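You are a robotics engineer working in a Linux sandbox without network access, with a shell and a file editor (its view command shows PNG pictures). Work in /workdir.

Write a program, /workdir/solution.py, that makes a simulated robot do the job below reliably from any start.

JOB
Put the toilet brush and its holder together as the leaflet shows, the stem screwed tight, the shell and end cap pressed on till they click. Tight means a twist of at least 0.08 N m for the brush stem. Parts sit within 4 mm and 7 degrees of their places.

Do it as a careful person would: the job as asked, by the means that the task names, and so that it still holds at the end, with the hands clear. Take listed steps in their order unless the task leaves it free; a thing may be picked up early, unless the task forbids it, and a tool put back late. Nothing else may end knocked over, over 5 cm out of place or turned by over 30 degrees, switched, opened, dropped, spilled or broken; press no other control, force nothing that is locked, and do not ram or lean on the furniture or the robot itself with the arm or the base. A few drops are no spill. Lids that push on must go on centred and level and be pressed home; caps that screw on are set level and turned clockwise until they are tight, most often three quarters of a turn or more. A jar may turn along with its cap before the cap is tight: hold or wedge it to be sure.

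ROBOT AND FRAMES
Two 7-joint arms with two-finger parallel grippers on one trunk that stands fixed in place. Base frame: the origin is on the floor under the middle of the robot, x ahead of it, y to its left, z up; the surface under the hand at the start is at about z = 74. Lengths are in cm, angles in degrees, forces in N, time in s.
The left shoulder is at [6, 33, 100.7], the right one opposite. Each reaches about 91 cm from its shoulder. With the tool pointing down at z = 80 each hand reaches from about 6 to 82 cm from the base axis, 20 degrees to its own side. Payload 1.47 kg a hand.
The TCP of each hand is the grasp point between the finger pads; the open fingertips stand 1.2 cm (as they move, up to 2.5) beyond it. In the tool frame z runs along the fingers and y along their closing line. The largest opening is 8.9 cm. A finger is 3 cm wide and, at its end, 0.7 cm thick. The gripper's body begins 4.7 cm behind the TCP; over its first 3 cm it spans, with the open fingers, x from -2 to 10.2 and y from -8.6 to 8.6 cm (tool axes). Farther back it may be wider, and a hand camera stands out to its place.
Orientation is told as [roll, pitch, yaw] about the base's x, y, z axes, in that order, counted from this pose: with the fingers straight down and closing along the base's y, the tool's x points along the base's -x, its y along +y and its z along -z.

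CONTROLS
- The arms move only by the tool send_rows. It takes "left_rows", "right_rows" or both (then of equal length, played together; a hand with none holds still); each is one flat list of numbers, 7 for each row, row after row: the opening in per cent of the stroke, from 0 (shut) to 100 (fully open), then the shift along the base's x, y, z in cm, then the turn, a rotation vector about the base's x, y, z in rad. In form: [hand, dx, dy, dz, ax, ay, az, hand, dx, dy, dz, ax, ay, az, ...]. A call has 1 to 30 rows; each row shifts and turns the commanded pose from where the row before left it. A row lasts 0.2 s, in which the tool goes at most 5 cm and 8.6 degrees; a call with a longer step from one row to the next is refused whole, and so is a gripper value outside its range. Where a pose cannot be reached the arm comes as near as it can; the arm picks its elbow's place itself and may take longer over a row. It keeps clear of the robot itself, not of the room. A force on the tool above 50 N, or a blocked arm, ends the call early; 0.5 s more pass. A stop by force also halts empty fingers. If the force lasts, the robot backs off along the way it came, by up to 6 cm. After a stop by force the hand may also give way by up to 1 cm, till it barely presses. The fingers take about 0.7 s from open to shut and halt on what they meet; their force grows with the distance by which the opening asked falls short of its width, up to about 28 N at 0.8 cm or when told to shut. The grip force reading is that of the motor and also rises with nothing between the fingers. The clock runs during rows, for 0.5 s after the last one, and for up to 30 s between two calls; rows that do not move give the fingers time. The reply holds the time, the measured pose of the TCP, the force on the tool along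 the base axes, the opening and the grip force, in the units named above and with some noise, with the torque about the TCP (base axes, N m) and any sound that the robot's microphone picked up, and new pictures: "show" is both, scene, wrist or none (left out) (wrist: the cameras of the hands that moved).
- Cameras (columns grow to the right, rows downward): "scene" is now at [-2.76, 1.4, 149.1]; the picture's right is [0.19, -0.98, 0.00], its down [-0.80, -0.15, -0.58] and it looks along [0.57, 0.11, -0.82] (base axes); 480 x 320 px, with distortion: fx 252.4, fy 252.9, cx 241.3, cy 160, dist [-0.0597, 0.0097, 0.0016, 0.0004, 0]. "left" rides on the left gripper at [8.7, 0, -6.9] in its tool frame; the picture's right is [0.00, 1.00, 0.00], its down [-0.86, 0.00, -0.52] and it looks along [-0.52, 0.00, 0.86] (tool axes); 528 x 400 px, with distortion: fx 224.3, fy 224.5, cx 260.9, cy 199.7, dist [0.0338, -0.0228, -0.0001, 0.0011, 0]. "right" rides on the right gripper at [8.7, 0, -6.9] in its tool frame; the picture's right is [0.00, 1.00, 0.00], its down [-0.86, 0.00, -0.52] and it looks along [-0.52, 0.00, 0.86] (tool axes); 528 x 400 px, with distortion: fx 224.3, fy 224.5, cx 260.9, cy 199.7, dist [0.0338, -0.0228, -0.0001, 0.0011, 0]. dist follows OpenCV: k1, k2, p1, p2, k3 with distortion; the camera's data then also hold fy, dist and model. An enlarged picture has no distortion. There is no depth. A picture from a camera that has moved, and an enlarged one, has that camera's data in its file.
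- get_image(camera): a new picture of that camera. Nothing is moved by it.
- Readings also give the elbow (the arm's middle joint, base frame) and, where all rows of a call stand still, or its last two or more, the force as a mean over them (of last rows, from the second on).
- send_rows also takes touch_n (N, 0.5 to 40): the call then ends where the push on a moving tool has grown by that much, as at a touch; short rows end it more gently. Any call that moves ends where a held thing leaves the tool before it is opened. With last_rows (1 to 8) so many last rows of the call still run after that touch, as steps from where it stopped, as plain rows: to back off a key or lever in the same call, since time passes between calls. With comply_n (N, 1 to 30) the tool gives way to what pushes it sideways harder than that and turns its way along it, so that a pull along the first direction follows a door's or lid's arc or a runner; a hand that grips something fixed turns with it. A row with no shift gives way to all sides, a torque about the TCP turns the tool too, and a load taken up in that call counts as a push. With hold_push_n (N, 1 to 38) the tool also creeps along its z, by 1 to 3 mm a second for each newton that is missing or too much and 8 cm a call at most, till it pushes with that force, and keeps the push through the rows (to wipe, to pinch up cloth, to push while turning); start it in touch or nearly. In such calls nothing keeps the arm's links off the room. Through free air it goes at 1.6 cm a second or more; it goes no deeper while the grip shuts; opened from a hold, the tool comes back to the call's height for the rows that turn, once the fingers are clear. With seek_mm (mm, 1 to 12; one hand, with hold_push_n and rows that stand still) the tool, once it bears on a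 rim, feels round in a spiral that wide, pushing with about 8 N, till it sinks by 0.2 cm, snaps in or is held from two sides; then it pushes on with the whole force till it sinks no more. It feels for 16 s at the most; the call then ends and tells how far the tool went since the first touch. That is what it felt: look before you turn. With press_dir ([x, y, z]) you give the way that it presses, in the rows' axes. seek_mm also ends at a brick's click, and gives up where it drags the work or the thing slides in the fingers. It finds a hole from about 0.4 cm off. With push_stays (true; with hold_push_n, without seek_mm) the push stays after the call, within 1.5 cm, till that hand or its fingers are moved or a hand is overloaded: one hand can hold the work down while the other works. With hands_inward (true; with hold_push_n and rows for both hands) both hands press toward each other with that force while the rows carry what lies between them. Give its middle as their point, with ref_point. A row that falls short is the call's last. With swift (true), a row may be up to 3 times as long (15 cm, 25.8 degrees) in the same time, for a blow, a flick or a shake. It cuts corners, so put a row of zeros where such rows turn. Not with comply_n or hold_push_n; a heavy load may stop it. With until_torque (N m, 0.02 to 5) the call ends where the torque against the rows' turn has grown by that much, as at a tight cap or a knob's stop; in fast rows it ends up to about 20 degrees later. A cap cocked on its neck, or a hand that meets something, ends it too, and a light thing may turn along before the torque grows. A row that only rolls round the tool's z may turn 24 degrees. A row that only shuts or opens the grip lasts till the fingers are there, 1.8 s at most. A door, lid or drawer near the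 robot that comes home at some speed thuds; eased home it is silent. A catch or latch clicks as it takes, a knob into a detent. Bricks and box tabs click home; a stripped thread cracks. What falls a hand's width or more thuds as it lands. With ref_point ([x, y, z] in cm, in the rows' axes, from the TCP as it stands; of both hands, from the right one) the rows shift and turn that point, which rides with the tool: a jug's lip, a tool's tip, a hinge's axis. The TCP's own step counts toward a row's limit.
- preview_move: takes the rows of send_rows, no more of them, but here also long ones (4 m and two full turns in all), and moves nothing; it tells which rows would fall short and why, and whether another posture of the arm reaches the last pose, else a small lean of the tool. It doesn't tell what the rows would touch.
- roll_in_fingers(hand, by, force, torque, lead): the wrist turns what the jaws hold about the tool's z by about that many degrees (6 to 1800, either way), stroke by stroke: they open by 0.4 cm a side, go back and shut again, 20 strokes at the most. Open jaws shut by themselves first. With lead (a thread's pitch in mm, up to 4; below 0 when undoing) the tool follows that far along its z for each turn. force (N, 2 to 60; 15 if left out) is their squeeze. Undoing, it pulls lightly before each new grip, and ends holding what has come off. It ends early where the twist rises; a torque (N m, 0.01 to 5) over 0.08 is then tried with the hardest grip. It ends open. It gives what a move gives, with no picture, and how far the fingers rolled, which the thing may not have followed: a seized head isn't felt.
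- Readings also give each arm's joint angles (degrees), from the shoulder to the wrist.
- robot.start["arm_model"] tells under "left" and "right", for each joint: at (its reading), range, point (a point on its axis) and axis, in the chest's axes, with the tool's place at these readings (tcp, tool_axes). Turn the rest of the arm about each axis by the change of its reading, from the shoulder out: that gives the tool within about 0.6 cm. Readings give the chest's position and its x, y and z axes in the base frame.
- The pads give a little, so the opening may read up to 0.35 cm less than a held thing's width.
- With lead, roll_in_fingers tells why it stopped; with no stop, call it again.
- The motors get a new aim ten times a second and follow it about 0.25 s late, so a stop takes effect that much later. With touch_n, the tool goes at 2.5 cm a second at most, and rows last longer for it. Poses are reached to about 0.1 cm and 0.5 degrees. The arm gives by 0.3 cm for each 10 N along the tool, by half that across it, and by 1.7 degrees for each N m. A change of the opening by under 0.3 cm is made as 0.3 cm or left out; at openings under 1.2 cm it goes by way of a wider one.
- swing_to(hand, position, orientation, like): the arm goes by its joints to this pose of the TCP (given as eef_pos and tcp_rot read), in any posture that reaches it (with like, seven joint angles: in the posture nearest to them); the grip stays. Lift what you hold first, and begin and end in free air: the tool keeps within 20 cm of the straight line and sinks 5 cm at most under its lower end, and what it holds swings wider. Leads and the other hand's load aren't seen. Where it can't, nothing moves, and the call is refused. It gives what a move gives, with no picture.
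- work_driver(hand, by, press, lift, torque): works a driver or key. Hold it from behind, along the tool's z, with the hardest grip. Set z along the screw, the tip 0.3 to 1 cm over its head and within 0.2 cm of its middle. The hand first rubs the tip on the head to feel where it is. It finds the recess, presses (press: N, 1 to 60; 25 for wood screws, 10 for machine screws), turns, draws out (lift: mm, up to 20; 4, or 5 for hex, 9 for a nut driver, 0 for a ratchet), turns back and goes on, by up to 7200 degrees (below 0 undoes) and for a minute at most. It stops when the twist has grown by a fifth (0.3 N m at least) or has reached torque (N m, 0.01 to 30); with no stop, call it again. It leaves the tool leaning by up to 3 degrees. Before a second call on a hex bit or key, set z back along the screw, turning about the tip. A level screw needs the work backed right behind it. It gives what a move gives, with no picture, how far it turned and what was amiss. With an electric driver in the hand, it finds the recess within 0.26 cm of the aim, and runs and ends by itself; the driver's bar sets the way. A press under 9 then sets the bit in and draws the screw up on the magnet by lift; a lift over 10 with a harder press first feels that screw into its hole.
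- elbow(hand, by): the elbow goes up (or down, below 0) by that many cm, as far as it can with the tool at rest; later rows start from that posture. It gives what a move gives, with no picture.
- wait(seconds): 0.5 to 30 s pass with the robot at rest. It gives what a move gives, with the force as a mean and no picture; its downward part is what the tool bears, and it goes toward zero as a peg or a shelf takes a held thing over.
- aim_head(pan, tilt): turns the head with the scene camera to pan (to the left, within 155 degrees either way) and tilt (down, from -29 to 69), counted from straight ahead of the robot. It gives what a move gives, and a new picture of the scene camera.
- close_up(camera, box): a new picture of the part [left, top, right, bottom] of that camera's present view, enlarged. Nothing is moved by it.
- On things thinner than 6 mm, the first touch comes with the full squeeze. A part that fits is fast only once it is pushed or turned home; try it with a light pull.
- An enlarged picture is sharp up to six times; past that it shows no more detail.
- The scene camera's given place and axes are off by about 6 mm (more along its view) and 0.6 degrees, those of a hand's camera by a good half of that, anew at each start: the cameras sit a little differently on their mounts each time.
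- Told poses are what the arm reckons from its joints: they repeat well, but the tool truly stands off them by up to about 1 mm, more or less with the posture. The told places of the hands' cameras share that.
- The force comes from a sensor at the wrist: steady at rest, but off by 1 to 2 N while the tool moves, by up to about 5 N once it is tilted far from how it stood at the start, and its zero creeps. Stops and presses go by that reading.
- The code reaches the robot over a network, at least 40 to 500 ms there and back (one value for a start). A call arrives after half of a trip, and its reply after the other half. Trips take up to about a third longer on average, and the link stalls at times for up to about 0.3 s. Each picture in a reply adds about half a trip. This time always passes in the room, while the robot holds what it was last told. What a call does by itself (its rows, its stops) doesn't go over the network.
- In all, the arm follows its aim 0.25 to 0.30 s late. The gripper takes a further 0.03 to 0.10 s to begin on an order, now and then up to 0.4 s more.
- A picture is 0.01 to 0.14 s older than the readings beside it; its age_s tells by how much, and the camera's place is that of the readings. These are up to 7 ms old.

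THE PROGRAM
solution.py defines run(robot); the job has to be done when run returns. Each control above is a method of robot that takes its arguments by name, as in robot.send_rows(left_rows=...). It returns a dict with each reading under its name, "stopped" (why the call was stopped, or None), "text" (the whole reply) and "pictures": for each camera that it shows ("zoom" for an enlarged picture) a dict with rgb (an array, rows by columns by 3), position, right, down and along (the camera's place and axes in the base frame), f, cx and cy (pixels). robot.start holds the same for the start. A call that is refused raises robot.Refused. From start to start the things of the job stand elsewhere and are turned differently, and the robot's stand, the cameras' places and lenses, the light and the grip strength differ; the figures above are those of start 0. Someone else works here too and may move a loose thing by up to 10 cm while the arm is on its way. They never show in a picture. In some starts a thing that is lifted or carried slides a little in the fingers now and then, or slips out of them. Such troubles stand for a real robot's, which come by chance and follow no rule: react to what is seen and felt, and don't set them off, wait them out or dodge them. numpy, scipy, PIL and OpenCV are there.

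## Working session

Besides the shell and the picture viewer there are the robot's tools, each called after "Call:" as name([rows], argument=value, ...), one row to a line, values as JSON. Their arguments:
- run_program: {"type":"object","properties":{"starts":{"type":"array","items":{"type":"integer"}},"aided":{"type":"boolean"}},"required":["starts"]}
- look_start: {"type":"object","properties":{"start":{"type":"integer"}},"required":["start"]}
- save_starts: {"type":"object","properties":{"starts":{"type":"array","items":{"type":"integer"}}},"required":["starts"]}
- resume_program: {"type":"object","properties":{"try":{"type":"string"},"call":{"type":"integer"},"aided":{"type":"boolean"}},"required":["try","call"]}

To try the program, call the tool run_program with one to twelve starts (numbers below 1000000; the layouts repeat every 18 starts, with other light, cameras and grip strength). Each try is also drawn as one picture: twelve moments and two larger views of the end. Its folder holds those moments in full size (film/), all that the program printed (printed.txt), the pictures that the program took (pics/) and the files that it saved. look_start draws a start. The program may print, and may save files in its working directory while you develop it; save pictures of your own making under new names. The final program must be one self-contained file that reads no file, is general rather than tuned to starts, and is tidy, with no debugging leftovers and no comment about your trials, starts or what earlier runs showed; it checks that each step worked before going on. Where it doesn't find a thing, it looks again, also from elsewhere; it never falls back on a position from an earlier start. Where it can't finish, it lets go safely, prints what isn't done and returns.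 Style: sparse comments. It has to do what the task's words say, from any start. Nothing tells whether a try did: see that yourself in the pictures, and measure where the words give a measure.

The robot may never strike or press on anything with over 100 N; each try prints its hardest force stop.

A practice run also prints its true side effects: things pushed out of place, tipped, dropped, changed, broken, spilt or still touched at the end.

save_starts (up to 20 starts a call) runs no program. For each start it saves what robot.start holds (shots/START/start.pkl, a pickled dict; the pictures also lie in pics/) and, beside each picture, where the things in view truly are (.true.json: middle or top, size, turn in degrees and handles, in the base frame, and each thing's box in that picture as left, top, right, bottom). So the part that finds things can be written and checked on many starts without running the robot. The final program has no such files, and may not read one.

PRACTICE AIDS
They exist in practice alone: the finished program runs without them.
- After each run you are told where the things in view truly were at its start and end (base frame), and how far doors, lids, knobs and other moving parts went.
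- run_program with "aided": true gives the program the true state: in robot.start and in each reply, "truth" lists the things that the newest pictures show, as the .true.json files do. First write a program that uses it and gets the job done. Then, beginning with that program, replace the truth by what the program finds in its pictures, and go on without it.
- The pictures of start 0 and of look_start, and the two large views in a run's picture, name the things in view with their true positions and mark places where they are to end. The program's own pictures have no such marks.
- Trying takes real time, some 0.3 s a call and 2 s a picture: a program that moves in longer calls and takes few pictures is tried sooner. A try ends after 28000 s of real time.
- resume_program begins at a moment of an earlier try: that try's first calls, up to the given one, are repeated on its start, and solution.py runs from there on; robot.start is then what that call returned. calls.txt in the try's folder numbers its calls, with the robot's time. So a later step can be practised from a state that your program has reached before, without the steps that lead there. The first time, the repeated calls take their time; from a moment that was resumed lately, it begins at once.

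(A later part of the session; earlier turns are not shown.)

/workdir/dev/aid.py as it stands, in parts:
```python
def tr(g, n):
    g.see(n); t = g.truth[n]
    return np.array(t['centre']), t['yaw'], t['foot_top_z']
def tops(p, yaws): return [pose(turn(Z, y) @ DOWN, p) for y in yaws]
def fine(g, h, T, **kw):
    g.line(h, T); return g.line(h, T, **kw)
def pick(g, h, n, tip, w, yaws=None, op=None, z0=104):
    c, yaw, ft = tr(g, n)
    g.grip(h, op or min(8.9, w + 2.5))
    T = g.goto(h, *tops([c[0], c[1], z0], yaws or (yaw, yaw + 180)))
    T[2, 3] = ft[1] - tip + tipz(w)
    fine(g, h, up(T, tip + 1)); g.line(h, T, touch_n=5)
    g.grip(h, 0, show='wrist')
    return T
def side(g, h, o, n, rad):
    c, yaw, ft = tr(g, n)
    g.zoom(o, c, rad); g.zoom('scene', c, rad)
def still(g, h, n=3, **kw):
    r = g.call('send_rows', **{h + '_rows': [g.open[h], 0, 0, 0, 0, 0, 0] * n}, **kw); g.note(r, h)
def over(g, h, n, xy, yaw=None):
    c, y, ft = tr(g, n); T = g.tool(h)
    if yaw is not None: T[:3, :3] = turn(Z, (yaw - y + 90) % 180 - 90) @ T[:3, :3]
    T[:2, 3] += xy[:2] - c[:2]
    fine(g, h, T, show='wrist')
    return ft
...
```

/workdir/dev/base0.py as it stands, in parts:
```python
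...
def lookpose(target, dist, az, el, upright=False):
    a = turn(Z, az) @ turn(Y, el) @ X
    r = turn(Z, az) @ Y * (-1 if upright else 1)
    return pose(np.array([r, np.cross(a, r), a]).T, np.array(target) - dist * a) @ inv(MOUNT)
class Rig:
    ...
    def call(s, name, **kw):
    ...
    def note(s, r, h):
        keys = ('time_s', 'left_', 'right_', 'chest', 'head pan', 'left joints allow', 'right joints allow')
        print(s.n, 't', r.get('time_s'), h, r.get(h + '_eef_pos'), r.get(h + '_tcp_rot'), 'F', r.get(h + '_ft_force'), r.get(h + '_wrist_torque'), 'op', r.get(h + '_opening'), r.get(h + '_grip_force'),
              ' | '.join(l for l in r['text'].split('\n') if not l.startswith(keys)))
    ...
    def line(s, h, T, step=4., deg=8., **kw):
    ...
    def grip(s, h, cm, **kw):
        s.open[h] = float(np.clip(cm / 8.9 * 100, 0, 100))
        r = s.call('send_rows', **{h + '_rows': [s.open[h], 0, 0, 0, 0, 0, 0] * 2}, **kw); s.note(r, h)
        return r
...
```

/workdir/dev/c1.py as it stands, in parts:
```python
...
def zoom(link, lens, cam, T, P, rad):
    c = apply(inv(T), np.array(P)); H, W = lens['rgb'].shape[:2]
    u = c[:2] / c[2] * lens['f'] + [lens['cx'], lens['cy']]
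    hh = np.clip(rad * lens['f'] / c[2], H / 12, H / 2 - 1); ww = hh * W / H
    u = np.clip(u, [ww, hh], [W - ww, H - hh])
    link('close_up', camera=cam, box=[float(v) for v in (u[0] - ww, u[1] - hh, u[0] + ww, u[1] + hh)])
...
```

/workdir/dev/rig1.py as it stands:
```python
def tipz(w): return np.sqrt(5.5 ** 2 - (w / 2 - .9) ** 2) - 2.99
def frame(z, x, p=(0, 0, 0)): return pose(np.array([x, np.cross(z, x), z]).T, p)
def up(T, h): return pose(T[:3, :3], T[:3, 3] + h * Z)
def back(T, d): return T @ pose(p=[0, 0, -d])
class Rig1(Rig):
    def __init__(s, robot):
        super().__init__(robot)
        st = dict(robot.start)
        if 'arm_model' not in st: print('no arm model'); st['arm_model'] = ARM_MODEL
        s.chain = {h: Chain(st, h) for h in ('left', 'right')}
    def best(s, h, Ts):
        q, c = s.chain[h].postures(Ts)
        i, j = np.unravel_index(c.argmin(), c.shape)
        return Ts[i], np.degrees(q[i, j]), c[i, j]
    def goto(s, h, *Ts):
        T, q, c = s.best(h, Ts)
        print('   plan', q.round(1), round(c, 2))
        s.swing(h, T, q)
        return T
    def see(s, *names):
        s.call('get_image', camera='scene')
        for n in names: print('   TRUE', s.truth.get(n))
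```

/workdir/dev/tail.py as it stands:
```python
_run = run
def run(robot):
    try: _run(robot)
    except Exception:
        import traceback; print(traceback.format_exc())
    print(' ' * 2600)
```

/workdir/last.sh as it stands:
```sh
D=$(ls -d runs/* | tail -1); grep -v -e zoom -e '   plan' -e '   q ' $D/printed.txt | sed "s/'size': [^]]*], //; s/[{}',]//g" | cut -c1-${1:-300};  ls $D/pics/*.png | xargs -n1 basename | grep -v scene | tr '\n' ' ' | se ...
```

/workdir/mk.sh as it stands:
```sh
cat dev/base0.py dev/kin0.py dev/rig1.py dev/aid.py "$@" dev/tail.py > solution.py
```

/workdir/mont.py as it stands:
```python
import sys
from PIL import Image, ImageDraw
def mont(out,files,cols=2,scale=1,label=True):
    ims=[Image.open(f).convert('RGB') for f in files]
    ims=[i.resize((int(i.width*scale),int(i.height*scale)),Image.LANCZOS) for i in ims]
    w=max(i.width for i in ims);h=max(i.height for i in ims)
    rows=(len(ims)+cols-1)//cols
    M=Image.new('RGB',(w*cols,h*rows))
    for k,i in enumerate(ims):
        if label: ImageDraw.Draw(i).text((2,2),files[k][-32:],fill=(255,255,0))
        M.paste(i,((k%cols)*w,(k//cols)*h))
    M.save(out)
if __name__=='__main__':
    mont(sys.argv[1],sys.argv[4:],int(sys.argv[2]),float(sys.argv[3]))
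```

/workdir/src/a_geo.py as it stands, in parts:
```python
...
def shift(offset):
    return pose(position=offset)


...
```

Call:
run_program(starts=[10,28], aided=true)

```text
start 10: the program ran to its end; ended at 254 s after 134 calls; force stops 0; side effects: none; picture: runs/018_start10/film.png
truly, at the start (base frame, cm): holder foot middle [52.3, 9.0, 74.9], turned -85.0 degrees; drip cup middle [46.7, 36.5, 79.6], turned 100.0 degrees; brush head middle [38.9, 13.9, 80.9], turned -16.0 degrees; splash guard middle [33.5, 24.2, 75.6], turned -91.0 degrees; handle grip middle [63.7, 4.9, 78.2], turned -174.0 degrees; holder shell middle [55.9, 43.8, 77.7], turned -143.0 degrees; brush stem middle [58.0, -19.1, 83.0], turned -85.0 degrees; end cap middle [63.9, -32.2, 75.0], turned -165.0 degrees; brush parts board middle [47.6, -14.6, 75.6], turned -85.0 degrees; holder parts board middle [45.1, 39.7, 74.5], turned -82.0 degrees; cistern block box middle [61.0, -38.5, 78.1], turned -86.0 degrees; cistern block box middle [70.0, -38.0, 78.1], turned -96.0 degrees; brush leaflet middle [77.8, 7.8, 87.3], turned -89.0 degrees
truly, at the end (base frame, cm): holder foot middle [52.3, 9.0, 74.9], turned -85.0 degrees; drip cup middle [52.4, 8.9, 81.8], turned 93.0 degrees; brush head middle [52.3, 9.0, 84.3], turned 95.0 degrees; splash guard middle [52.4, 9.0, 87.1], turned -87.0 degrees; handle grip middle [63.7, 4.9, 78.2], turned -174.0 degrees; holder shell middle [52.3, 9.0, 80.2], turned 95.0 degrees; brush stem middle [52.3, 9.0, 98.4], turned -85.0 degrees; end cap middle [63.9, -32.2, 75.0], turned -165.0 degrees; holder parts board middle [45.1, 39.7, 74.5], turned -82.0 degrees; brush leaflet middle [77.8, 7.8, 87.3], turned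 -89.0 degrees; brush parts board middle [47.6, -14.6, 75.6], turned -85.0 degrees
truly, parts that move: yellow display tray left front ear turns from 90 (shut) to 0 (open) degrees: 0 at the start, 0 to 0 on the way, 0 at the end; yellow display tray left inner wall turns from 90 (shut) to 0 (open) degrees: 0 at the start, 0 to 0 on the way, 0 at the end; yellow display tray left wall top turns from 90 (shut) to 0 (open) degrees: 0 at the start, 0 to 0 on the way, 0 at the end

start 28: the program ran to its end; ended at 186 s after 134 calls; force stops 0; side effects: brush stem was dropped, not set down; picture: runs/018_start28/film.png
truly, at the start (base frame, cm): holder foot middle [52.3, 9.0, 74.9], turned -85.0 degrees; drip cup middle [46.7, 36.5, 79.6], turned 100.0 degrees; brush head middle [38.9, 13.9, 80.9], turned -16.0 degrees; splash guard middle [33.5, 24.2, 75.6], turned -91.0 degrees; handle grip middle [63.7, 4.9, 78.2], turned -174.0 degrees; holder shell middle [55.9, 43.8, 77.7], turned -143.0 degrees; brush stem middle [58.0, -19.1, 83.0], turned -85.0 degrees; end cap middle [63.9, -32.2, 75.0], turned -165.0 degrees; brush parts board middle [47.6, -14.6, 75.6], turned -85.0 degrees; holder parts board middle [45.1, 39.7, 74.5], turned -82.0 degrees; cistern block box middle [61.0, -38.5, 78.1], turned -86.0 degrees; brush leaflet middle [77.8, 7.8, 87.3], turned -89.0 degrees; cistern block box middle [70.0, -38.0, 78.1], turned -96.0 degrees
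truly, at the end (base frame, cm): holder foot middle [52.3, 9.0, 74.9], turned -85.0 degrees; drip cup middle [52.3, 8.9, 81.8], turned 94.0 degrees; brush head middle [36.4, 5.4, 75.0], turned -56.0 degrees; splash guard middle [35.9, 5.8, 77.1], turned -89.0 degrees; handle grip middle [63.7, 4.9, 78.2], turned -174.0 degrees; holder shell middle [52.3, 8.9, 80.2], turned 95.0 degrees; brush stem middle [7.8, 15.5, 5.6], turned -101.0 degrees; end cap middle [63.9, -32.2, 75.0], turned -165.0 degrees; holder parts board middle [45.1, 39.7, 74.5], turned -82.0 degrees; brush parts board middle [47.6, -14.6, 75.6], turned -85.0 degrees
truly, parts that move: yellow display tray left front ear turns from 90 (shut) to 0 (open) degrees: 0 at the start, 0 to 0 on the way, 0 at the end; yellow display tray left inner wall turns from 90 (shut) to 0 (open) degrees: 0 at the start, 0 to 0 on the way, 0 at the end; yellow display tray left wall top turns from 90 (shut) to 0 (open) degrees: 0 at the start, 0 to 0 on the way, 0 at the end
```

```bash
cd /workdir && f() { grep -v -e zoom -e '   plan' -e '   q ' -e get_image $1/printed.txt | sed "s/'size': [^]]*], //; s/[{}',]//g" | cut -c1-330; }; f runs/018_start10 | sed -n '/=== stem/,$p' | head -50; echo; f runs/018_start28 | sed -n '/=== head/,/=== guard/p'; f runs/018_start10 | sed -n '/touch_n=4/,$p' | grep -n -i -e snap -e heard
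```

```text
=== stem
   TRUE name: brush stem centre: [58.0 -19.1 83.0] yaw: -85.0 tilt: 0 foot_top_z: [74.8 91.3]
107 t 152.4 right [54.69 -10.61 107.44] [0.2 -33.7 97.0] F [0.5 -0.4 0.2] [0.04 0.06 0.04] op 3.76 0.1 
108 t 154.2 right [58.0 -19.08 103.94] [0.0 -0.1 90.0] F [0.1 0.0 -0.3] [0.0 0.0 0.0] op 3.76 0.2 
109 t 155.5 right [58.06 -19.1 94.88] [0.0 -0.1 90.0] F [0.2 0.1 0.2] [-0.01 0.02 0.0] op 3.76 0.0 
110 t 156.5 right [57.93 -19.11 94.78] [-0.1 -0.1 90.0] F [0.1 0.4 0.0] [-0.05 0.01 0.0] op 3.76 0.0 
111 t 158.6 right [57.98 -19.15 91.3] [0.0 0.5 90.0] F [0.0 0.2 -0.2] [-0.03 0.0 0.0] op 3.76 0.0 
112 t 160.0 right [57.99 -19.15 91.32] [0.0 0.5 90.0] F [0.0 0.1 0.1] [0.0 -0.01 0.0] op 1.2 27.3 
113 t 161.9 right [57.97 -19.14 111.28] [0.1 0.5 90.0] F [0.0 0.2 -0.6] [-0.01 -0.01 0.0] op 1.2 27.5 
114 t 164.3 right [52.24 8.9 110.93] [0.0 -0.3 89.9] F [0.1 -0.1 -0.6] [0.0 0.01 0.0] op 1.2 28.1 
   TRUE name: brush stem centre: [52.2 9.1 102.5] yaw: -85.0 tilt: 1 foot_top_z: [94.3 110.8]
118 t 166.2 right [52.33 9.02 109.0] [0.1 -0.3 89.9] F [0.0 0.3 -0.8] [-0.03 0.0 0.01] op 1.2 27.9 
   TRUE name: brush head centre: [52.4 9.0 84.3] yaw: 95.0 tilt: 0 foot_top_z: [77.3 91.2]
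   TRUE name: brush stem centre: [52.3 9.1 100.7] yaw: -85.0 tilt: 1 foot_top_z: [92.4 109.0]
121 t 167.7 right [52.47 8.9 108.92] [0.2 -0.3 89.9] F [0.0 0.2 -0.7] [-0.03 0.0 0.01] op 1.2 27.9 
122 t 168.7 right [52.4 8.9 109.03] [0.2 -0.2 89.9] F [0.1 0.1 -1.0] [-0.02 0.02 0.01] op 1.2 27.8 
124 t 173.1 right [52.37 8.94 106.94] [0.1 -0.3 89.9] F [0.1 0.2 0.3] [-0.03 -0.01 0.01] op 1.2 27.8 stopped in row 17 (right hand): the force on the tool changed by as much as was asked; the commanded pose now lies on the rows line as far along as the tool got
   TRUE name: brush stem centre: [52.4 9.0 98.7] yaw: -84.0 tilt: 0 foot_top_z: [90.4 107.0]
   TRUE name: brush head centre: [52.4 9.1 84.3] yaw: 95.0 tilt: 0 foot_top_z: [77.3 91.3]
127 t 249.7 right [52.28 8.95 106.68] [-0.1 0.2 135.2] F [0.0 0.0 -0.2] [0.01 -0.01 0.0] op 1.88 0.1 fingers rolled: 1055.0 | strokes: 8 | stopped: the twist at the wrist rose to the torque asked for
   TRUE name: brush stem centre: [52.3 9.0 98.4] yaw: -85.0 tilt: 0 foot_top_z: [90.1 106.6]
   TRUE name: brush head centre: [52.3 9.0 84.3] yaw: 95.0 tilt: 0 foot_top_z: [77.3 91.2]
   TRUE name: holder foot centre: [52.3 9.0 74.9] yaw: -85.0 tilt: 0 foot_top_z: [74.0 75.8]
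130 t 251.6 right [52.29 8.95 106.68] [-0.1 0.2 135.2] F [-0.1 0.0 -0.2] [0.0 -0.02 0.01] op 4.96 0.0 
131 t 252.8 right [52.24 8.88 111.03] [-0.3 0.2 135.2] F [-0.3 0.0 -0.2] [0.0 -0.05 0.01] op 4.96 0.1 right hand out of reach approached as far as the arm can: row 2 (row 2: the arm is stretched; short by 3.7 cm and 0.0 degrees)
=== grip
   TRUE name: handle grip centre: [63.7 4.9 78.2] yaw: -174.0 tilt: 0 foot_top_z: [74.0 82.5]
133 t 254.2 right [52.21 8.87 110.98] [-0.2 0.2 135.2] F [-0.2 0.1 -0.1] [0.0 -0.03 0.01] op 4.96 0.0 
Traceback (most recent call last):
  File "solution.py" line 269 in run
    try: _run(robot)
         ~~~~^^^^^^^
  File "solution.py" line 255 in run
    T = pick(g R handle grip 2.5 2.4 yaws=(90) z0=114)
  File "solution.py" line 169 in pick
    T = g.goto(h *tops([c[0] c[1] z0] yaws or (yaw yaw + 180)))
  File "solution.py" line 155 in goto
    s.swing(h T q)
    ~~~~~~~^^^^^^^^^
  File "solution.py" line 68 in swing
    r = s.call(swing_to hand=h position=T[:3 3].tolist() orientation=Rot.from_matrix(T[:3 :3] @ DOWN).as_euler(xyz degrees=True).tolist() **kw)
  File "solution.py" line 37 in call
    r = getattr(s.robot name)(**kw); s.n += 1
Refused: it found no way there; nothing moved


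=== head
52 t 73.4 left [49.66 30.4 108.28] [-0.2 -33.8 -82.9] F [-0.4 -0.3 0.1] [0.03 -0.03 0.02] op 8.88 0.1 
   TRUE name: brush head centre: [38.9 13.9 80.9] yaw: -16.0 tilt: 0 foot_top_z: [74.0 87.9]
54 t 74.9 right [39.98 -40.02 111.99] [-0.1 0.2 90.0] F [-0.1 -0.2 0.0] [0.03 -0.02 0.0] op 5.02 0.0 
55 t 77.8 right [39.0 13.85 104.02] [-0.1 -0.1 163.9] F [-0.2 -0.1 -0.1] [0.01 -0.04 0.0] op 5.02 0.1 
56 t 80.0 right [38.74 13.93 91.4] [-0.1 -0.1 163.9] F [-0.1 -0.1 -0.1] [0.02 -0.02 0.01] op 5.02 0.1 
57 t 81.6 right [38.95 13.95 91.44] [0.4 0.1 164.4] F [-0.1 0.0 -0.1] [0.0 -0.01 0.0] op 5.02 0.1 
58 t 84.1 right [38.87 13.84 86.72] [0.1 -0.1 163.9] F [-0.2 0.0 0.0] [0.01 -0.04 0.01] op 5.02 0.0 
59 t 85.5 right [38.86 13.83 86.74] [-0.2 0.3 163.9] F [-0.3 -0.1 -0.1] [0.01 -0.02 0.01] op 1.39 27.8 
60 t 87.3 right [38.85 13.8 104.78] [-0.2 0.3 163.9] F [-0.3 -0.1 -0.7] [0.01 -0.05 0.02] op 1.39 27.8 
61 t 89.4 right [44.66 12.52 104.72] [-0.1 0.3 -148.2] F [-1.2 -0.2 0.7] [0.05 -0.18 0.01] op 0.0 22.2 heard: thud thud | stopped (right hand): the held thing left the tool; the commanded pose is now the measured one
62 t 90.2 right [44.8 12.32 102.74] [-0.1 0.2 -148.6] F [-0.2 0.0 0.0] [0.0 -0.04 0.01] op 0.0 22.7 
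   TRUE name: brush head centre: [36.4 5.4 75.0] yaw: -56.0 tilt: 90 foot_top_z: [74.0 76.0]
64 t 91.8 right [53.37 14.25 102.55] [-0.1 0.2 -164.4] F [-0.3 -0.2 -0.8] [0.03 -0.06 0.01] op 0.0 22.2 right hand out of reach approached as far as the arm can: row 3 (row 3: the arm is stretched; short by 1.0 cm and 2.0 degrees)
65 t 92.7 right [53.44 14.25 102.57] [-0.2 0.3 -164.3] F [0.0 0.0 -0.2] [-0.01 -0.01 0.03] op 0.0 22.8 right hand out of reach approached as far as the arm can: row 1 (row 1: the arm is stretched; short by 3.7 cm and 6.0 degrees)
   TRUE name: brush head centre: [36.4 5.4 75.0] yaw: -56.0 tilt: 90 foot_top_z: [74.0 76.0]
69 t 99.7 right [53.43 14.2 89.5] [-0.1 0.1 -164.4] F [-0.1 -0.1 -0.1] [0.0 -0.02 0.0] op 0.0 22.3 
   TRUE name: brush head centre: [36.4 5.4 75.0] yaw: -56.0 tilt: 90 foot_top_z: [74.0 76.0]
71 t 101.1 right [53.45 14.32 89.04] [-0.2 0.3 -164.4] F [-0.4 -0.1 6.0] [-0.01 0.07 0.0] op 0.0 22.2 
   TRUE name: brush head centre: [36.4 5.4 75.0] yaw: -56.0 tilt: 90 foot_top_z: [74.0 76.0]
73 t 103.2 right [53.5 14.31 89.02] [-0.3 0.2 -164.3] F [-0.3 0.0 0.0] [0.01 -0.05 0.02] op 4.95 0.1 
74 t 104.6 right [53.42 14.13 103.01] [-0.4 0.4 -164.4] F [-0.6 0.0 -0.2] [0.0 -0.09 0.02] op 4.95 0.1 right hand out of reach approached as far as the arm can: row 4 (row 4: the arm is stretched; short by 1.5 cm and 0.0 degrees)
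   TRUE name: brush head centre: [36.4 5.4 75.0] yaw: -56.0 tilt: 90 foot_top_z: [74.0 76.0]
77 t 108.0 right [54.69 -10.63 107.42] [-0.1 -33.9 97.1] F [0.0 -0.2 -0.4] [0.03 -0.03 0.01] op 4.95 0.0 
=== guard
```

View /workdir/runs/018_start10/film.png

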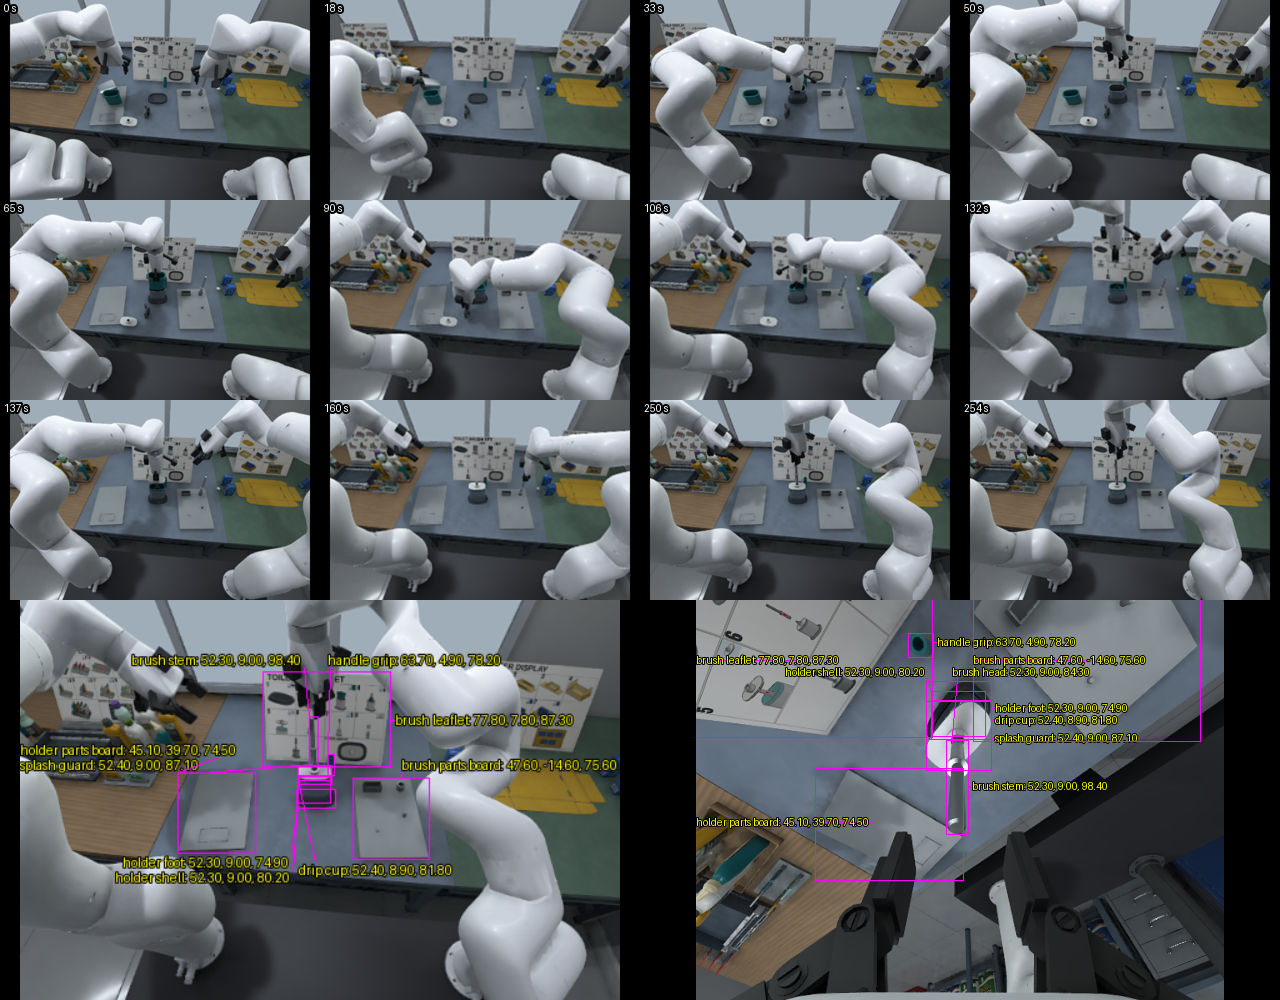

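```bash
cd /workdir && f() { grep -v -e zoom -e '   plan' -e '   q ' -e get_image $1/printed.txt | sed "s/'size': [^]]*], //; s/[{}',]//g" | cut -c1-170; }; f runs/018_start10 | sed -n '22,42p'; echo; f runs/018_start28 | sed -n '22,42p'; tail -12 runs/018_start10/calls.txt; sed -n 25,75p dev/base0.py
```

```text
   TRUE name: holder shell centre: [52.4 8.9 80.2] yaw: 95.0 tilt: 0 foot_top_z: [74.9 85.4]
   TRUE name: holder foot centre: [52.3 9.0 74.9] yaw: -85.0 tilt: 0 foot_top_z: [74.0 75.8]
23 t 34.6 left [49.65 8.62 86.38] [0.0 -0.2 95.0] F [-0.6 -0.4 0.1] [0.05 -0.08 0.0] op 2.48 0.0 
24 t 35.8 left [49.62 8.61 91.33] [0.0 -0.2 95.0] F [-0.4 -0.5 0.0] [0.06 -0.06 -0.01] op 2.48 0.0 
25 t 37.3 left [49.61 8.61 91.35] [0.0 -0.2 95.0] F [-0.6 -0.6 0.1] [0.09 -0.09 -0.01] op 6.8 0.1 
26 t 39.2 left [52.37 9.01 89.05] [0.2 -0.5 139.9] F [-0.6 0.0 -0.4] [-0.02 -0.09 0.01] op 6.8 0.1 
27 t 42.2 left [52.39 8.98 87.34] [0.1 -0.5 140.0] F [-0.7 -0.3 0.9] [0.04 -0.13 0.0] op 6.8 0.7 stopped in row 12 (left hand): the force on the tool changed by as much a
28 t 43.2 left [52.37 8.98 87.33] [0.0 -0.3 140.0] F [-0.3 -0.1 2.7] [0.04 -0.09 0.0] op 6.8 0.0 
29 t 44.1 left [52.38 8.96 87.31] [0.0 -0.1 140.0] F [-1.1 0.3 5.9] [0.08 -0.1 0.01] op 6.84 1.2 
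30 t 45.7 left [52.39 8.91 87.31] [0.2 0.0 139.8] F [-3.3 0.4 11.4] [0.0 0.09 0.0] op 6.72 8.2 
31 t 47.6 left [52.57 8.96 87.48] [0.1 0.2 140.0] F [-0.1 -0.4 0.8] [0.05 -0.03 0.0] op 6.43 0.1 stopped in row 1 (left hand): the held thing left the tool; the commanded
   TRUE name: holder shell centre: [52.3 9.0 80.2] yaw: 95.0 tilt: 0 foot_top_z: [74.9 85.4]
33 t 49.6 left [52.48 8.96 105.38] [0.1 0.2 139.9] F [-0.4 0.1 -0.5] [-0.02 -0.06 0.02] op 6.77 0.1 
   TRUE name: holder foot centre: [52.3 9.0 74.9] yaw: -85.0 tilt: 0 foot_top_z: [74.0 75.8]
   TRUE name: drip cup centre: [46.7 36.5 79.6] yaw: 100.0 tilt: 0 foot_top_z: [74.8 84.5]
36 t 51.5 left [52.49 8.95 105.39] [0.1 0.1 139.9] F [-0.7 -0.3 -0.3] [0.03 -0.11 0.01] op 8.36 0.0 
37 t 53.9 left [46.68 36.52 104.04] [0.2 0.2 100.1] F [-0.4 -0.2 -0.2] [0.03 -0.05 0.0] op 8.36 0.1 
38 t 55.7 left [46.72 36.49 87.6] [-0.1 -0.4 100.2] F [-0.5 -0.4 -0.3] [0.05 -0.07 0.01] op 8.36 0.0 
39 t 56.6 left [46.7 36.51 87.61] [-0.2 0.1 99.6] F [-0.7 -0.2 -0.2] [0.03 -0.09 0.0] op 8.36 0.0 
40 t 58.2 left [46.69 36.52 85.55] [-0.1 0.1 100.2] F [-0.8 -0.1 0.2] [0.02 -0.12 0.0] op 8.36 0.1 
41 t 59.7 left [46.68 36.52 85.57] [0.0 0.1 100.1] F [-0.7 -0.1 -0.1] [0.01 -0.1 0.0] op 5.8 27.9 

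   TRUE name: holder shell centre: [52.4 8.9 80.2] yaw: 95.0 tilt: 0 foot_top_z: [74.9 85.4]
   TRUE name: holder foot centre: [52.3 9.0 74.9] yaw: -85.0 tilt: 0 foot_top_z: [74.0 75.8]
23 t 31.8 left [49.55 8.67 86.36] [0.0 0.1 95.1] F [0.1 -0.2 0.2] [0.03 0.01 0.0] op 2.48 0.1 
24 t 32.8 left [49.56 8.74 91.35] [0.0 0.2 95.1] F [0.0 0.2 -0.3] [-0.03 0.0 0.0] op 2.48 0.1 
25 t 34.2 left [49.58 8.75 91.35] [0.0 0.2 95.1] F [-0.1 -0.1 -0.3] [0.02 -0.01 0.0] op 6.8 0.1 
26 t 36.0 left [52.32 8.92 88.99] [0.2 0.0 139.9] F [-0.1 -0.2 0.7] [0.03 -0.02 0.0] op 6.8 0.1 
27 t 38.9 left [52.3 8.94 87.36] [0.1 0.0 139.8] F [-0.1 0.2 0.9] [0.06 0.0 0.02] op 6.83 0.2 stopped in row 11 (left hand): the force on the tool changed by as much as w
28 t 39.7 left [52.33 8.93 87.35] [0.1 0.1 139.7] F [-0.7 0.7 3.7] [0.04 0.02 0.0] op 6.83 1.1 
29 t 40.5 left [52.33 8.91 87.33] [0.0 0.2 139.8] F [-1.0 1.7 6.5] [0.02 0.07 0.02] op 6.86 1.4 
30 t 41.9 left [52.32 8.85 87.27] [0.5 0.4 139.9] F [-2.9 -0.2 9.2] [-0.12 0.08 0.03] op 6.86 3.8 
31 t 43.8 left [52.46 8.74 87.47] [0.1 0.7 139.8] F [0.1 0.2 0.4] [-0.02 0.01 0.0] op 6.44 0.2 stopped in row 1 (left hand): the held thing left the tool; the commanded p
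   TRUE name: holder shell centre: [52.4 8.9 80.2] yaw: 96.0 tilt: 0 foot_top_z: [74.9 85.4]
33 t 45.7 left [52.38 8.79 105.45] [0.0 0.7 139.8] F [-0.1 -0.3 0.2] [0.05 -0.01 -0.01] op 6.77 0.0 
   TRUE name: holder foot centre: [52.3 9.0 74.9] yaw: -85.0 tilt: 0 foot_top_z: [74.0 75.8]
   TRUE name: drip cup centre: [46.7 36.5 79.6] yaw: 100.0 tilt: 0 foot_top_z: [74.8 84.5]
36 t 47.2 left [52.38 8.76 105.37] [0.0 0.7 139.8] F [0.1 -0.1 0.1] [0.02 0.0 0.0] op 8.25 0.1 
37 t 49.6 left [46.68 36.49 104.04] [-0.2 0.2 99.8] F [0.0 -0.3 0.0] [0.05 0.0 0.0] op 8.25 0.0 
38 t 51.3 left [46.65 36.55 87.56] [0.3 -0.2 100.4] F [-0.1 0.6 0.2] [-0.05 -0.01 0.0] op 8.25 0.0 
39 t 52.1 left [46.75 36.46 87.67] [-0.2 0.1 99.8] F [0.0 0.0 0.1] [0.0 0.01 -0.01] op 8.25 0.1 
40 t 53.6 left [46.66 36.44 85.49] [0.2 0.1 99.8] F [0.0 0.1 0.5] [-0.01 0.0 0.0] op 8.25 0.1 
41 t 55.0 left [46.69 36.45 85.51] [0.3 0.1 99.8] F [0.1 -0.1 0.4] [-0.01 0.03 0.0] op 5.81 27.1 
122 168.7 s send_rows
123 168.9 s close_up
124 173.1 s send_rows
125 173.3 s get_image
126 173.6 s close_up
127 249.7 s roll_in_fingers
128 249.8 s get_image
129 250.1 s close_up
130 251.6 s send_rows
131 252.8 s send_rows
132 253.0 s get_image
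133 254.2 s send_rows
    a = turn(Z, az) @ turn(Y, el) @ X
    r = turn(Z, az) @ Y * (-1 if upright else 1)
    return pose(np.array([r, np.cross(a, r), a]).T, np.array(target) - dist * a) @ inv(MOUNT)
class Rig:
    def __init__(s, robot):
        s.robot = robot; s.r = dict(robot.start); s.log = []; s.n = 0
        s.lens = {k: {a: b for a, b in v.items() if a != 'rgb'} for k, v in robot.start['pictures'].items()}
        for c in ('scene', 'left', 'right'):
            if c not in s.lens: s.lens[c] = s.call('get_image', camera=c)['pictures'][c]
        s.open = {h: (100 if s.r[h + '_opening'] > 8.7 else 0) for h in ('left', 'right')}
        s.truth = {t['name']: t for t in robot.start.get('truth', [])}
    def call(s, name, **kw):
        r = getattr(s.robot, name)(**kw); s.n += 1
        s.r.update(r)
        if not hasattr(s, 'truth'): s.truth = {}
        s.truth.update({t['name']: t for t in r.get('truth', [])})
        if 'scene' in r.get('pictures', {}): s.lens['scene'] = r['pictures']['scene']
        s.log.append((s.n, name, kw, {k: v for k, v in r.items() if k != 'pictures'}))
        pickle.dump(s.log, open('log.pkl', 'wb'))
        return r
    def note(s, r, h):
        keys = ('time_s', 'left_', 'right_', 'chest', 'head pan', 'left joints allow', 'right joints allow')
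        print(s.n, 't', r.get('time_s'), h, r.get(h + '_eef_pos'), r.get(h + '_tcp_rot'), 'F', r.get(h + '_ft_force'), r.get(h + '_wrist_torque'), 'op', r.get(h + '_opening'), r.get(h + '_grip_force'),
              ' | '.join(l for l in r['text'].split('\n') if not l.startswith(keys)))
    def tool(s, h): return pose(Rot.from_euler('xyz', s.r[h + '_tcp_rot'], degrees=True).as_matrix() @ DOWN, s.r[h + '_eef_pos'])
    def line(s, h, T, step=4., deg=8., **kw):
        A = s.tool(h); d = T[:3, 3] - A[:3, 3]; w = Rot.from_matrix(T[:3, :3] @ A[:3, :3].T).as_rotvec()
        n = max(1, int(np.ceil(max(np.linalg.norm(d) / step, np.degrees(np.linalg.norm(w)) / deg))))
        row = [s.open[h], *(d / n), *(w / n)]
        while n > 0:
            r = s.call('send_rows', **{h + '_rows': [float(v) for v in row] * min(n, 30)}, **kw); n -= 30
            s.note(r, h)
            if r['stopped']: break
        return r
    def shift(s, h, d, **kw):
        T = s.tool(h); T[:3, 3] += d
        return s.line(h, T, **kw)
    def grip(s, h, cm, **kw):
        s.open[h] = float(np.clip(cm / 8.9 * 100, 0, 100))
        r = s.call('send_rows', **{h + '_rows': [s.open[h], 0, 0, 0, 0, 0, 0] * 2}, **kw); s.note(r, h)
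        return r
    def swing(s, h, T, like=None):
        kw = {} if like is None else {'like': [float(v) for v in like]}
        r = s.call('swing_to', hand=h, position=T[:3, 3].tolist(), orientation=Rot.from_matrix(T[:3, :3] @ DOWN).as_euler('xyz', degrees=True).tolist(), **kw)
        s.note(r, h); print('   q', r[h + '_joint angles'])
        return r
    def zoom(s, cam, P, rad):
        L = s.lens[cam]; T = campose(L) if cam == 'scene' else s.tool(cam) @ MOUNT
        u = project(L, P, T)[0]; z = (np.array(P) - T[:3, 3]) @ T[:3, 2]
        W, H = (480, 320) if cam == 'scene' else (528, 400)
        hh = np.clip(rad * L['f'] / z, H / 12, H / 2 - 1); ww = hh * W / H
```

```bash
cd /workdir && cat > dev/x10.py <<'E'
def run(robot):
    g = Rig1(robot); L, R = 'left', 'right'
    f = np.array([52.3, 9.0, 0])
    for t in (.13,):
        r = g.call('roll_in_fingers', hand=R, by=180, lead=1, torque=t); g.note(r, R); g.see('brush stem', 'brush head', 'holder foot')
    g.grip(R, 6); g.shift(R, [0, 0, 3.5]); g.shift(R, [-8, -12, 0])
    g.line(R, *tops([50, -25, 108], (90,)))
    print('=== grip')
    g.grip(L, 5)
    T = g.goto(L, *tops([52, 25, 114], (-90,)))
    g.line(L, *tops([63, 15, 110], (-90,))); g.line(L, *tops([66, 10, 100], (180,)))
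    c, yaw, ft = tr(g, 'handle grip')
    T = tops([c[0], c[1], ft[1] - 3 + tipz(2.4)], (180,))[0]
    fine(g, L, up(T, 4)); g.line(L, T, touch_n=5); g.grip(L, 0, show='wrist')
    g.line(L, *tops([66, 10, 100], (180,))); g.line(L, *tops([58, 24, 115], (180,)))
    g.line(L, *tops([f[0], f[1], 117], (180,)))
    g.goto(R, lookpose([f[0], f[1], 104], 28, 80, 25))
    ft = over(g, L, 'handle grip', tr(g, 'brush stem')[0]); side(g, L, R, 'handle grip', 7)
    g.shift(L, [0, 0, -13], touch_n=4, step=.48); g.see('handle grip'); still(g, L, 3, hold_push_n=8); g.see('handle grip', 'brush stem')
    g.grip(L, 5); g.shift(L, [0, 0, 8]); g.zoom(R, [f[0], f[1], 103], 6); g.zoom(R, [f[0], f[1], 106], 2)
    g.line(L, *tops([52, 30, 114], (180,))); g.goto(L, lookpose([f[0], f[1], 104], 28, -90, 25))
    print('=== cap')
    T = pick(g, R, 'end cap', 1.5, 2.5, yaws=(0,), z0=100)
    g.shift(R, [0, 0, 30])
    g.line(R, *tops([48, -5, 111], (0,))); g.line(R, *tops([f[0], f[1], 110.5], (0,))); ft = over(g, R, 'end cap', tr(g, 'handle grip')[0]); side(g, R, L, 'end cap', 4)
    g.shift(R, [0, 0, -4], touch_n=4, step=.15); g.see('end cap')
    for n in (8, 15, 22, 30):
        still(g, R, 4, hold_push_n=n); g.see('end cap'); g.zoom(L, [f[0], f[1], 106], 3)
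    g.grip(R, 5); g.shift(R, [0, 0, 3]); g.zoom(L, [f[0], f[1], 105], 4); g.see('end cap', 'handle grip', 'brush stem')
E
bash mk.sh dev/x10.py
```

```text
(no output)
```

Call:
resume_program(try="018_start10", call=129, aided=true)

```text
start 10: the program ran to its end; ended at 349 s after 74 calls; force stops 1, the hardest at 59 N; side effects: brush grip is still touched; picture: runs/019_start10/film.png
truly, at the start (base frame, cm): holder foot middle [52.3, 9.0, 74.9], turned -85.0 degrees; drip cup middle [46.7, 36.5, 79.6], turned 100.0 degrees; brush head middle [38.9, 13.9, 80.9], turned -16.0 degrees; splash guard middle [33.5, 24.2, 75.6], turned -91.0 degrees; handle grip middle [63.7, 4.9, 78.2], turned -174.0 degrees; holder shell middle [55.9, 43.8, 77.7], turned -143.0 degrees; brush stem middle [58.0, -19.1, 83.0], turned -85.0 degrees; end cap middle [63.9, -32.2, 75.0], turned -165.0 degrees; brush parts board middle [47.6, -14.6, 75.6], turned -85.0 degrees; holder parts board middle [45.1, 39.7, 74.5], turned -82.0 degrees; cistern block box middle [61.0, -38.5, 78.1], turned -86.0 degrees; cistern block box middle [70.0, -38.0, 78.1], turned -96.0 degrees; brush leaflet middle [77.8, 7.8, 87.3], turned -89.0 degrees
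truly, at the end (base frame, cm): holder foot middle [52.3, 9.0, 74.9], turned -85.0 degrees; drip cup middle [52.7, 8.6, 81.9], turned 92.0 degrees; brush head middle [53.1, 8.4, 84.5], turned 92.0 degrees; splash guard middle [53.2, 8.3, 87.6], turned -89.0 degrees; handle grip middle [55.4, 9.0, 109.9], turned 176.0 degrees; holder shell middle [52.6, 8.8, 80.4], turned 94.0 degrees; brush stem middle [54.5, 7.5, 98.5], turned -88.0 degrees; end cap middle [63.9, -32.2, 75.0], turned -165.0 degrees; brush leaflet middle [77.8, 7.8, 87.3], turned -89.0 degrees; brush parts board middle [47.6, -14.6, 75.6], turned -85.0 degrees; holder parts board middle [45.1, 39.7, 74.5], turned -82.0 degrees
truly, parts that move: yellow display tray left front ear turns from 90 (shut) to 0 (open) degrees: 0 at the start, 0 to 0 on the way, 0 at the end; yellow display tray left inner wall turns from 90 (shut) to 0 (open) degrees: 0 at the start, 0 to 0 on the way, 0 at the end; yellow display tray left wall top turns from 90 (shut) to 0 (open) degrees: 0 at the start, 0 to 0 on the way, 0 at the end; yellow display tray left outer wall turns from 90 (shut) to 0 (open) degrees: 0 at the start, 0 to 0 on the way, 0 at the end; yellow display tray left back ear turns from 90 (shut) to 0 (open) degrees: 0 at the start, 0 to 0 on the way, 0 at the end
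```

```bash
cd /workdir && bash last.sh 220
```

```text
4 t 263.8 right [52.28 8.96 106.7] [0.0 0.1 104.8] F [0.0 -0.2 -0.3] [0.03 -0.01 0.01] op 1.88 0.2 fingers rolled: 22.0 | strokes: 2 | stopped: the twist at the wrist rose to the torque asked for
   TRUE name: brush stem centre: [52.3 9.0 98.4] yaw: -86.0 tilt: 0 foot_top_z: [90.1 106.6]
   TRUE name: brush head centre: [52.3 9.0 84.3] yaw: 93.0 tilt: 0 foot_top_z: [77.3 91.2]
   TRUE name: holder foot centre: [52.3 9.0 74.9] yaw: -85.0 tilt: 0 foot_top_z: [74.0 75.8]
6 t 265.6 right [52.28 8.96 106.7] [0.0 0.1 104.8] F [-0.1 -0.1 -0.2] [0.01 -0.01 0.02] op 6.0 0.0 
7 t 266.6 right [52.34 9.04 110.06] [0.0 0.1 104.8] F [-0.1 -0.1 -0.5] [0.01 -0.02 0.01] op 6.0 0.1 
8 t 268.4 right [44.3 -3.05 110.2] [-0.1 0.1 104.8] F [-0.2 -0.1 0.1] [0.01 -0.03 0.02] op 6.0 0.2 
9 t 270.3 right [50.0 -24.96 107.94] [0.1 -0.2 90.1] F [0.0 0.1 -0.2] [-0.02 -0.01 0.01] op 6.0 0.2 
=== grip
10 t 271.8 left [49.06 35.29 111.74] [0.2 -38.8 -83.3] F [-0.5 -0.6 -0.2] [0.05 -0.08 0.06] op 4.96 0.1 
11 t 273.7 left [52.02 24.99 114.01] [-0.1 -0.1 -90.2] F [-0.6 -0.6 0.0] [0.08 -0.08 0.0] op 4.96 0.1 
12 t 276.1 left [62.98 15.06 110.07] [0.1 -0.2 -89.8] F [-0.6 -0.6 0.0] [0.09 -0.11 0.01] op 4.96 0.0 
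13 t 280.0 left [65.93 9.9 99.87] [0.3 0.3 179.8] F [-0.6 -0.7 0.7] [0.1 -0.08 0.01] op 4.96 0.1 
   TRUE name: handle grip centre: [63.7 4.9 78.2] yaw: -174.0 tilt: 0 foot_top_z: [74.0 82.5]
15 t 281.8 left [63.76 4.96 86.19] [-0.2 0.1 -179.8] F [-0.2 -0.4 0.9] [0.06 -0.06 0.02] op 4.96 0.0 
16 t 282.8 left [63.68 4.86 85.86] [-0.3 0.0 179.8] F [-0.6 -0.9 0.2] [0.12 -0.09 0.01] op 4.96 0.0 
17 t 285.1 left [63.7 4.91 81.97] [0.1 -0.1 -179.8] F [-0.6 -0.7 0.1] [0.08 -0.1 0.03] op 4.96 0.0 
18 t 286.6 left [63.68 4.89 81.93] [0.1 -0.1 -179.7] F [-0.7 -0.7 0.4] [0.11 -0.1 0.01] op 2.36 28.5 
19 t 288.6 left [65.99 10.06 100.09] [0.3 0.1 179.7] F [-0.5 -0.8 0.1] [0.13 -0.08 -0.01] op 2.36 27.9 
20 t 290.6 left [57.95 23.98 114.82] [-0.1 0.0 -179.8] F [-0.5 -0.5 -0.5] [0.06 -0.09 0.01] op 2.36 27.6 
21 t 292.3 left [52.38 8.97 117.07] [-0.2 -0.1 179.8] F [-0.8 -0.1 -0.1] [0.01 -0.13 0.01] op 2.36 27.6 
22 t 293.9 right [49.82 -5.04 114.91] [-0.2 -33.7 80.1] F [0.1 -0.1 0.1] [0.01 0.0 0.03] op 6.0 0.1 
   TRUE name: brush stem centre: [52.3 9.0 98.4] yaw: -87.0 tilt: 0 foot_top_z: [90.1 106.6]
   TRUE name: handle grip centre: [52.4 9.0 113.4] yaw: -174.0 tilt: 0 foot_top_z: [109.2 117.7]
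25 t 295.5 left [52.24 8.96 117.12] [-0.1 0.0 179.8] F [-0.8 -0.3 -0.4] [0.04 -0.12 0.01] op 2.32 27.6 
26 t 296.4 left [52.24 8.96 117.1] [-0.1 0.0 179.8] F [-0.8 -0.4 -0.5] [0.05 -0.13 0.01] op 2.32 27.7 
   TRUE name: handle grip centre: [52.3 9.0 113.4] yaw: -174.0 tilt: 0 foot_top_z: [109.1 117.6]
30 t 299.8 left [52.33 9.03 114.17] [-0.1 0.0 179.8] F [-0.6 -0.6 0.8] [0.05 -0.12 0.01] op 2.32 28.3 stopped in row 8 (left hand): the force on the tool changed by as much as was asked; the commanded pose now lies on th
   TRUE name: handle grip centre: [52.3 9.1 110.5] yaw: -174.0 tilt: 0 foot_top_z: [106.2 114.7]
32 t 301.4 left [52.32 8.98 114.14] [0.0 0.3 179.8] F [-0.7 -0.4 7.5] [0.06 -0.11 0.01] op 2.32 27.4 
   TRUE name: handle grip centre: [52.4 9.0 110.4] yaw: -174.0 tilt: 0 foot_top_z: [106.2 114.7]
   TRUE name: brush stem centre: [52.3 9.0 98.4] yaw: -87.0 tilt: 0 foot_top_z: [90.1 106.6]
34 t 303.6 left [52.31 8.99 114.16] [0.0 0.3 179.8] F [-0.6 -0.5 0.4] [0.08 -0.1 0.01] op 5.04 0.1 
35 t 304.7 left [52.35 9.0 121.63] [0.1 -0.2 179.9] F [-0.3 -0.5 -0.2] [0.08 -0.07 0.01] op 5.04 0.1 
38 t 307.2 left [51.91 30.01 114.03] [0.0 0.2 -179.9] F [-0.6 -0.7 0.0] [0.11 -0.09 0.01] op 5.04 0.1 
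39 t 309.8 left [52.32 23.37 114.94] [0.0 -33.9 -89.9] F [-0.8 -0.1 -0.1] [0.0 -0.11 0.07] op 5.04 0.1 
=== cap
   TRUE name: end cap centre: [63.9 -32.2 75.0] yaw: -165.0 tilt: 0 foot_top_z: [74.0 76.0]
41 t 311.4 right [49.82 -5.11 114.93] [-0.2 -33.8 80.0] F [0.1 -0.2 0.0] [0.04 0.0 0.04] op 5.0 0.1 
42 t 317.9 right [63.93 -32.14 100.05] [0.0 -0.2 -0.1] F [-0.2 0.3 -0.4] [-0.04 -0.03 0.01] op 5.0 0.1 
43 t 320.0 right [63.86 -32.2 80.46] [-0.2 0.1 -0.2] F [-0.3 -0.2 0.5] [-0.05 -0.01 0.02] op 5.0 0.4 stops so far: 1 the hardest at 59 N | stopped in row 6 (right hand): the force on the tool passed its limit at 59 N (th
44 t 321.2 right [64.22 -32.15 80.41] [-0.6 -0.3 -0.1] F [0.1 1.1 12.1] [-0.5 0.17 -0.03] op 5.04 1.5 stops so far: 1 the hardest at 59 N
45 t 322.4 right [64.26 -32.2 80.26] [-1.1 -0.4 -0.2] F [-0.1 0.3 -0.4] [-0.06 -0.02 0.02] op 5.0 0.0 stops so far: 1 the hardest at 59 N | stopped in row 1 (right hand): the force on the tool changed by as much as was a
46 t 324.0 right [64.3 -32.1 80.36] [-0.8 -0.5 -0.1] F [0.0 0.2 -0.4] [-0.03 0.01 0.01] op 0.0 21.1 stops so far: 1 the hardest at 59 N
47 t 326.6 right [64.33 -32.16 110.33] [-0.8 -0.6 -0.1] F [-0.4 0.1 0.1] [-0.02 -0.05 0.01] op 0.0 21.1 stops so far: 1 the hardest at 59 N
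48 t 328.9 right [48.02 -5.05 110.99] [0.0 0.0 -0.2] F [0.1 0.3 -0.3] [-0.04 0.01 0.01] op 0.0 21.2 stops so far: 1 the hardest at 59 N
49 t 330.7 right [52.32 9.07 110.38] [0.1 0.2 0.1] F [0.0 0.1 -0.3] [-0.03 0.02 0.01] op 0.0 21.4 stops so far: 1 the hardest at 59 N
   TRUE name: handle grip centre: [54.6 10.8 110.5] yaw: -175.0 tilt: 6 foot_top_z: [106.1 114.9]
   TRUE name: end cap centre: [63.9 -32.2 75.0] yaw: -165.0 tilt: 0 foot_top_z: [74.0 76.0]
52 t 332.3 right [52.17 9.21 110.5] [0.2 0.0 0.0] F [-0.2 0.0 -0.2] [-0.02 -0.02 0.01] op 0.0 21.1 right hand out of reach approached as far as the arm can: row 1 (row 1: the arm is stretched; short by 3.8 cm and 0.0 deg
53 t 333.4 right [52.04 9.4 110.37] [0.1 0.1 0.0] F [0.0 0.0 -0.5] [-0.03 0.02 0.01] op 0.0 20.5 right hand out of reach approached as far as the arm can: row 1 (row 1: the arm is stretched; short by 3.8 cm and 0.0 degre
   TRUE name: end cap centre: [63.9 -32.2 75.0] yaw: -165.0 tilt: 0 foot_top_z: [74.0 76.0]
57 t 336.2 right [52.03 9.34 110.14] [0.3 -0.2 0.0] F [-0.2 0.1 0.7] [-0.03 -0.04 0.01] op 0.0 21.1 stops so far: 1 the hardest at 59 N | stopped in row 6 (right hand): the force on the tool changed by as much as was ask
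   TRUE name: end cap centre: [63.9 -32.2 75.0] yaw: -165.0 tilt: 0 foot_top_z: [74.0 76.0]
59 t 338.0 right [52.03 9.36 109.73] [0.5 -0.4 0.0] F [-0.5 0.2 3.6] [0.02 -0.1 0.03] op 0.0 21.2 stops so far: 1 the hardest at 59 N
   TRUE name: end cap centre: [63.9 -32.2 75.0] yaw: -165.0 tilt: 0 foot_top_z: [74.0 76.0]
62 t 340.1 right [52.02 9.34 108.22] [0.2 -0.2 0.0] F [-0.4 0.0 -0.3] [0.0 -0.03 0.01] op 0.0 21.0 stops so far: 1 the hardest at 59 N
   TRUE name: end cap centre: [63.9 -32.2 75.0] yaw: -165.0 tilt: 0 foot_top_z: [74.0 76.0]
65 t 342.2 right [52.06 9.4 106.23] [0.4 -0.2 0.0] F [-0.2 0.5 4.2] [-0.06 -0.18 0.02] op 0.0 20.8 stops so far: 1 the hardest at 59 N
   TRUE name: end cap centre: [63.9 -32.2 75.0] yaw: -165.0 tilt: 0 foot_top_z: [74.0 76.0]
68 t 344.4 right [52.09 9.71 105.81] [1.0 -2.1 0.1] F [0.4 2.9 22.7] [-0.27 -0.69 0.12] op 0.0 21.1 stops so far: 1 the hardest at 59 N
   TRUE name: end cap centre: [63.9 -32.2 75.0] yaw: -165.0 tilt: 0 foot_top_z: [74.0 76.0]
71 t 347.1 right [52.12 9.74 105.84] [0.9 -2.3 0.2] F [0.0 0.4 2.1] [-0.03 -0.07 0.02] op 4.96 0.0 stops so far: 1 the hardest at 59 N
72 t 348.0 right [52.06 9.36 106.72] [0.1 0.1 0.2] F [-0.4 0.3 -0.3] [-0.03 -0.04 0.01] op 4.96 0.1 stops so far: 1 the hardest at 59 N
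   TRUE name: end cap centre: [63.9 -32.2 75.0] yaw: -165.0 tilt: 0 foot_top_z: [74.0 76.0]
   TRUE name: handle grip centre: [55.4 9.0 109.9] yaw: 176.0 tilt: 28 foot_top_z: [105.6 114.1]
   TRUE name: brush stem centre: [54.5 7.5 98.5] yaw: -88.0 tilt: 7 foot_top_z: [90.1 106.9]
                                                                                                                                                                                                                            
156_zoom 158_left 159_right 176_left 184_left 186_zoom 187_zoom 194_zoom 195_zoom 204_right 212_right 214_zoom 215_zoom 220_zoom 223_zoom 226_zoom 229_zoom 232_zoom 
```

```bash
cd /workdir && D=runs/019_start10/pics; python mont.py pics/m1.png 2 1 $D/184_left.png $D/186_zoom.png $D/194_zoom.png $D/195_zoom.png; sed -n '155,165p' runs/019_start10/calls.txt; ls pics | head -40
```

```text
155 296.4 s send_rows
156 296.7 s get_image
157 297.0 s close_up
158 297.2 s close_up
159 299.8 s send_rows
160 299.9 s get_image
161 301.4 s send_rows
162 301.5 s get_image
163 303.6 s send_rows
164 304.7 s send_rows
165 304.9 s close_up
m1.png
m2.png
m3.png
m4.png
```

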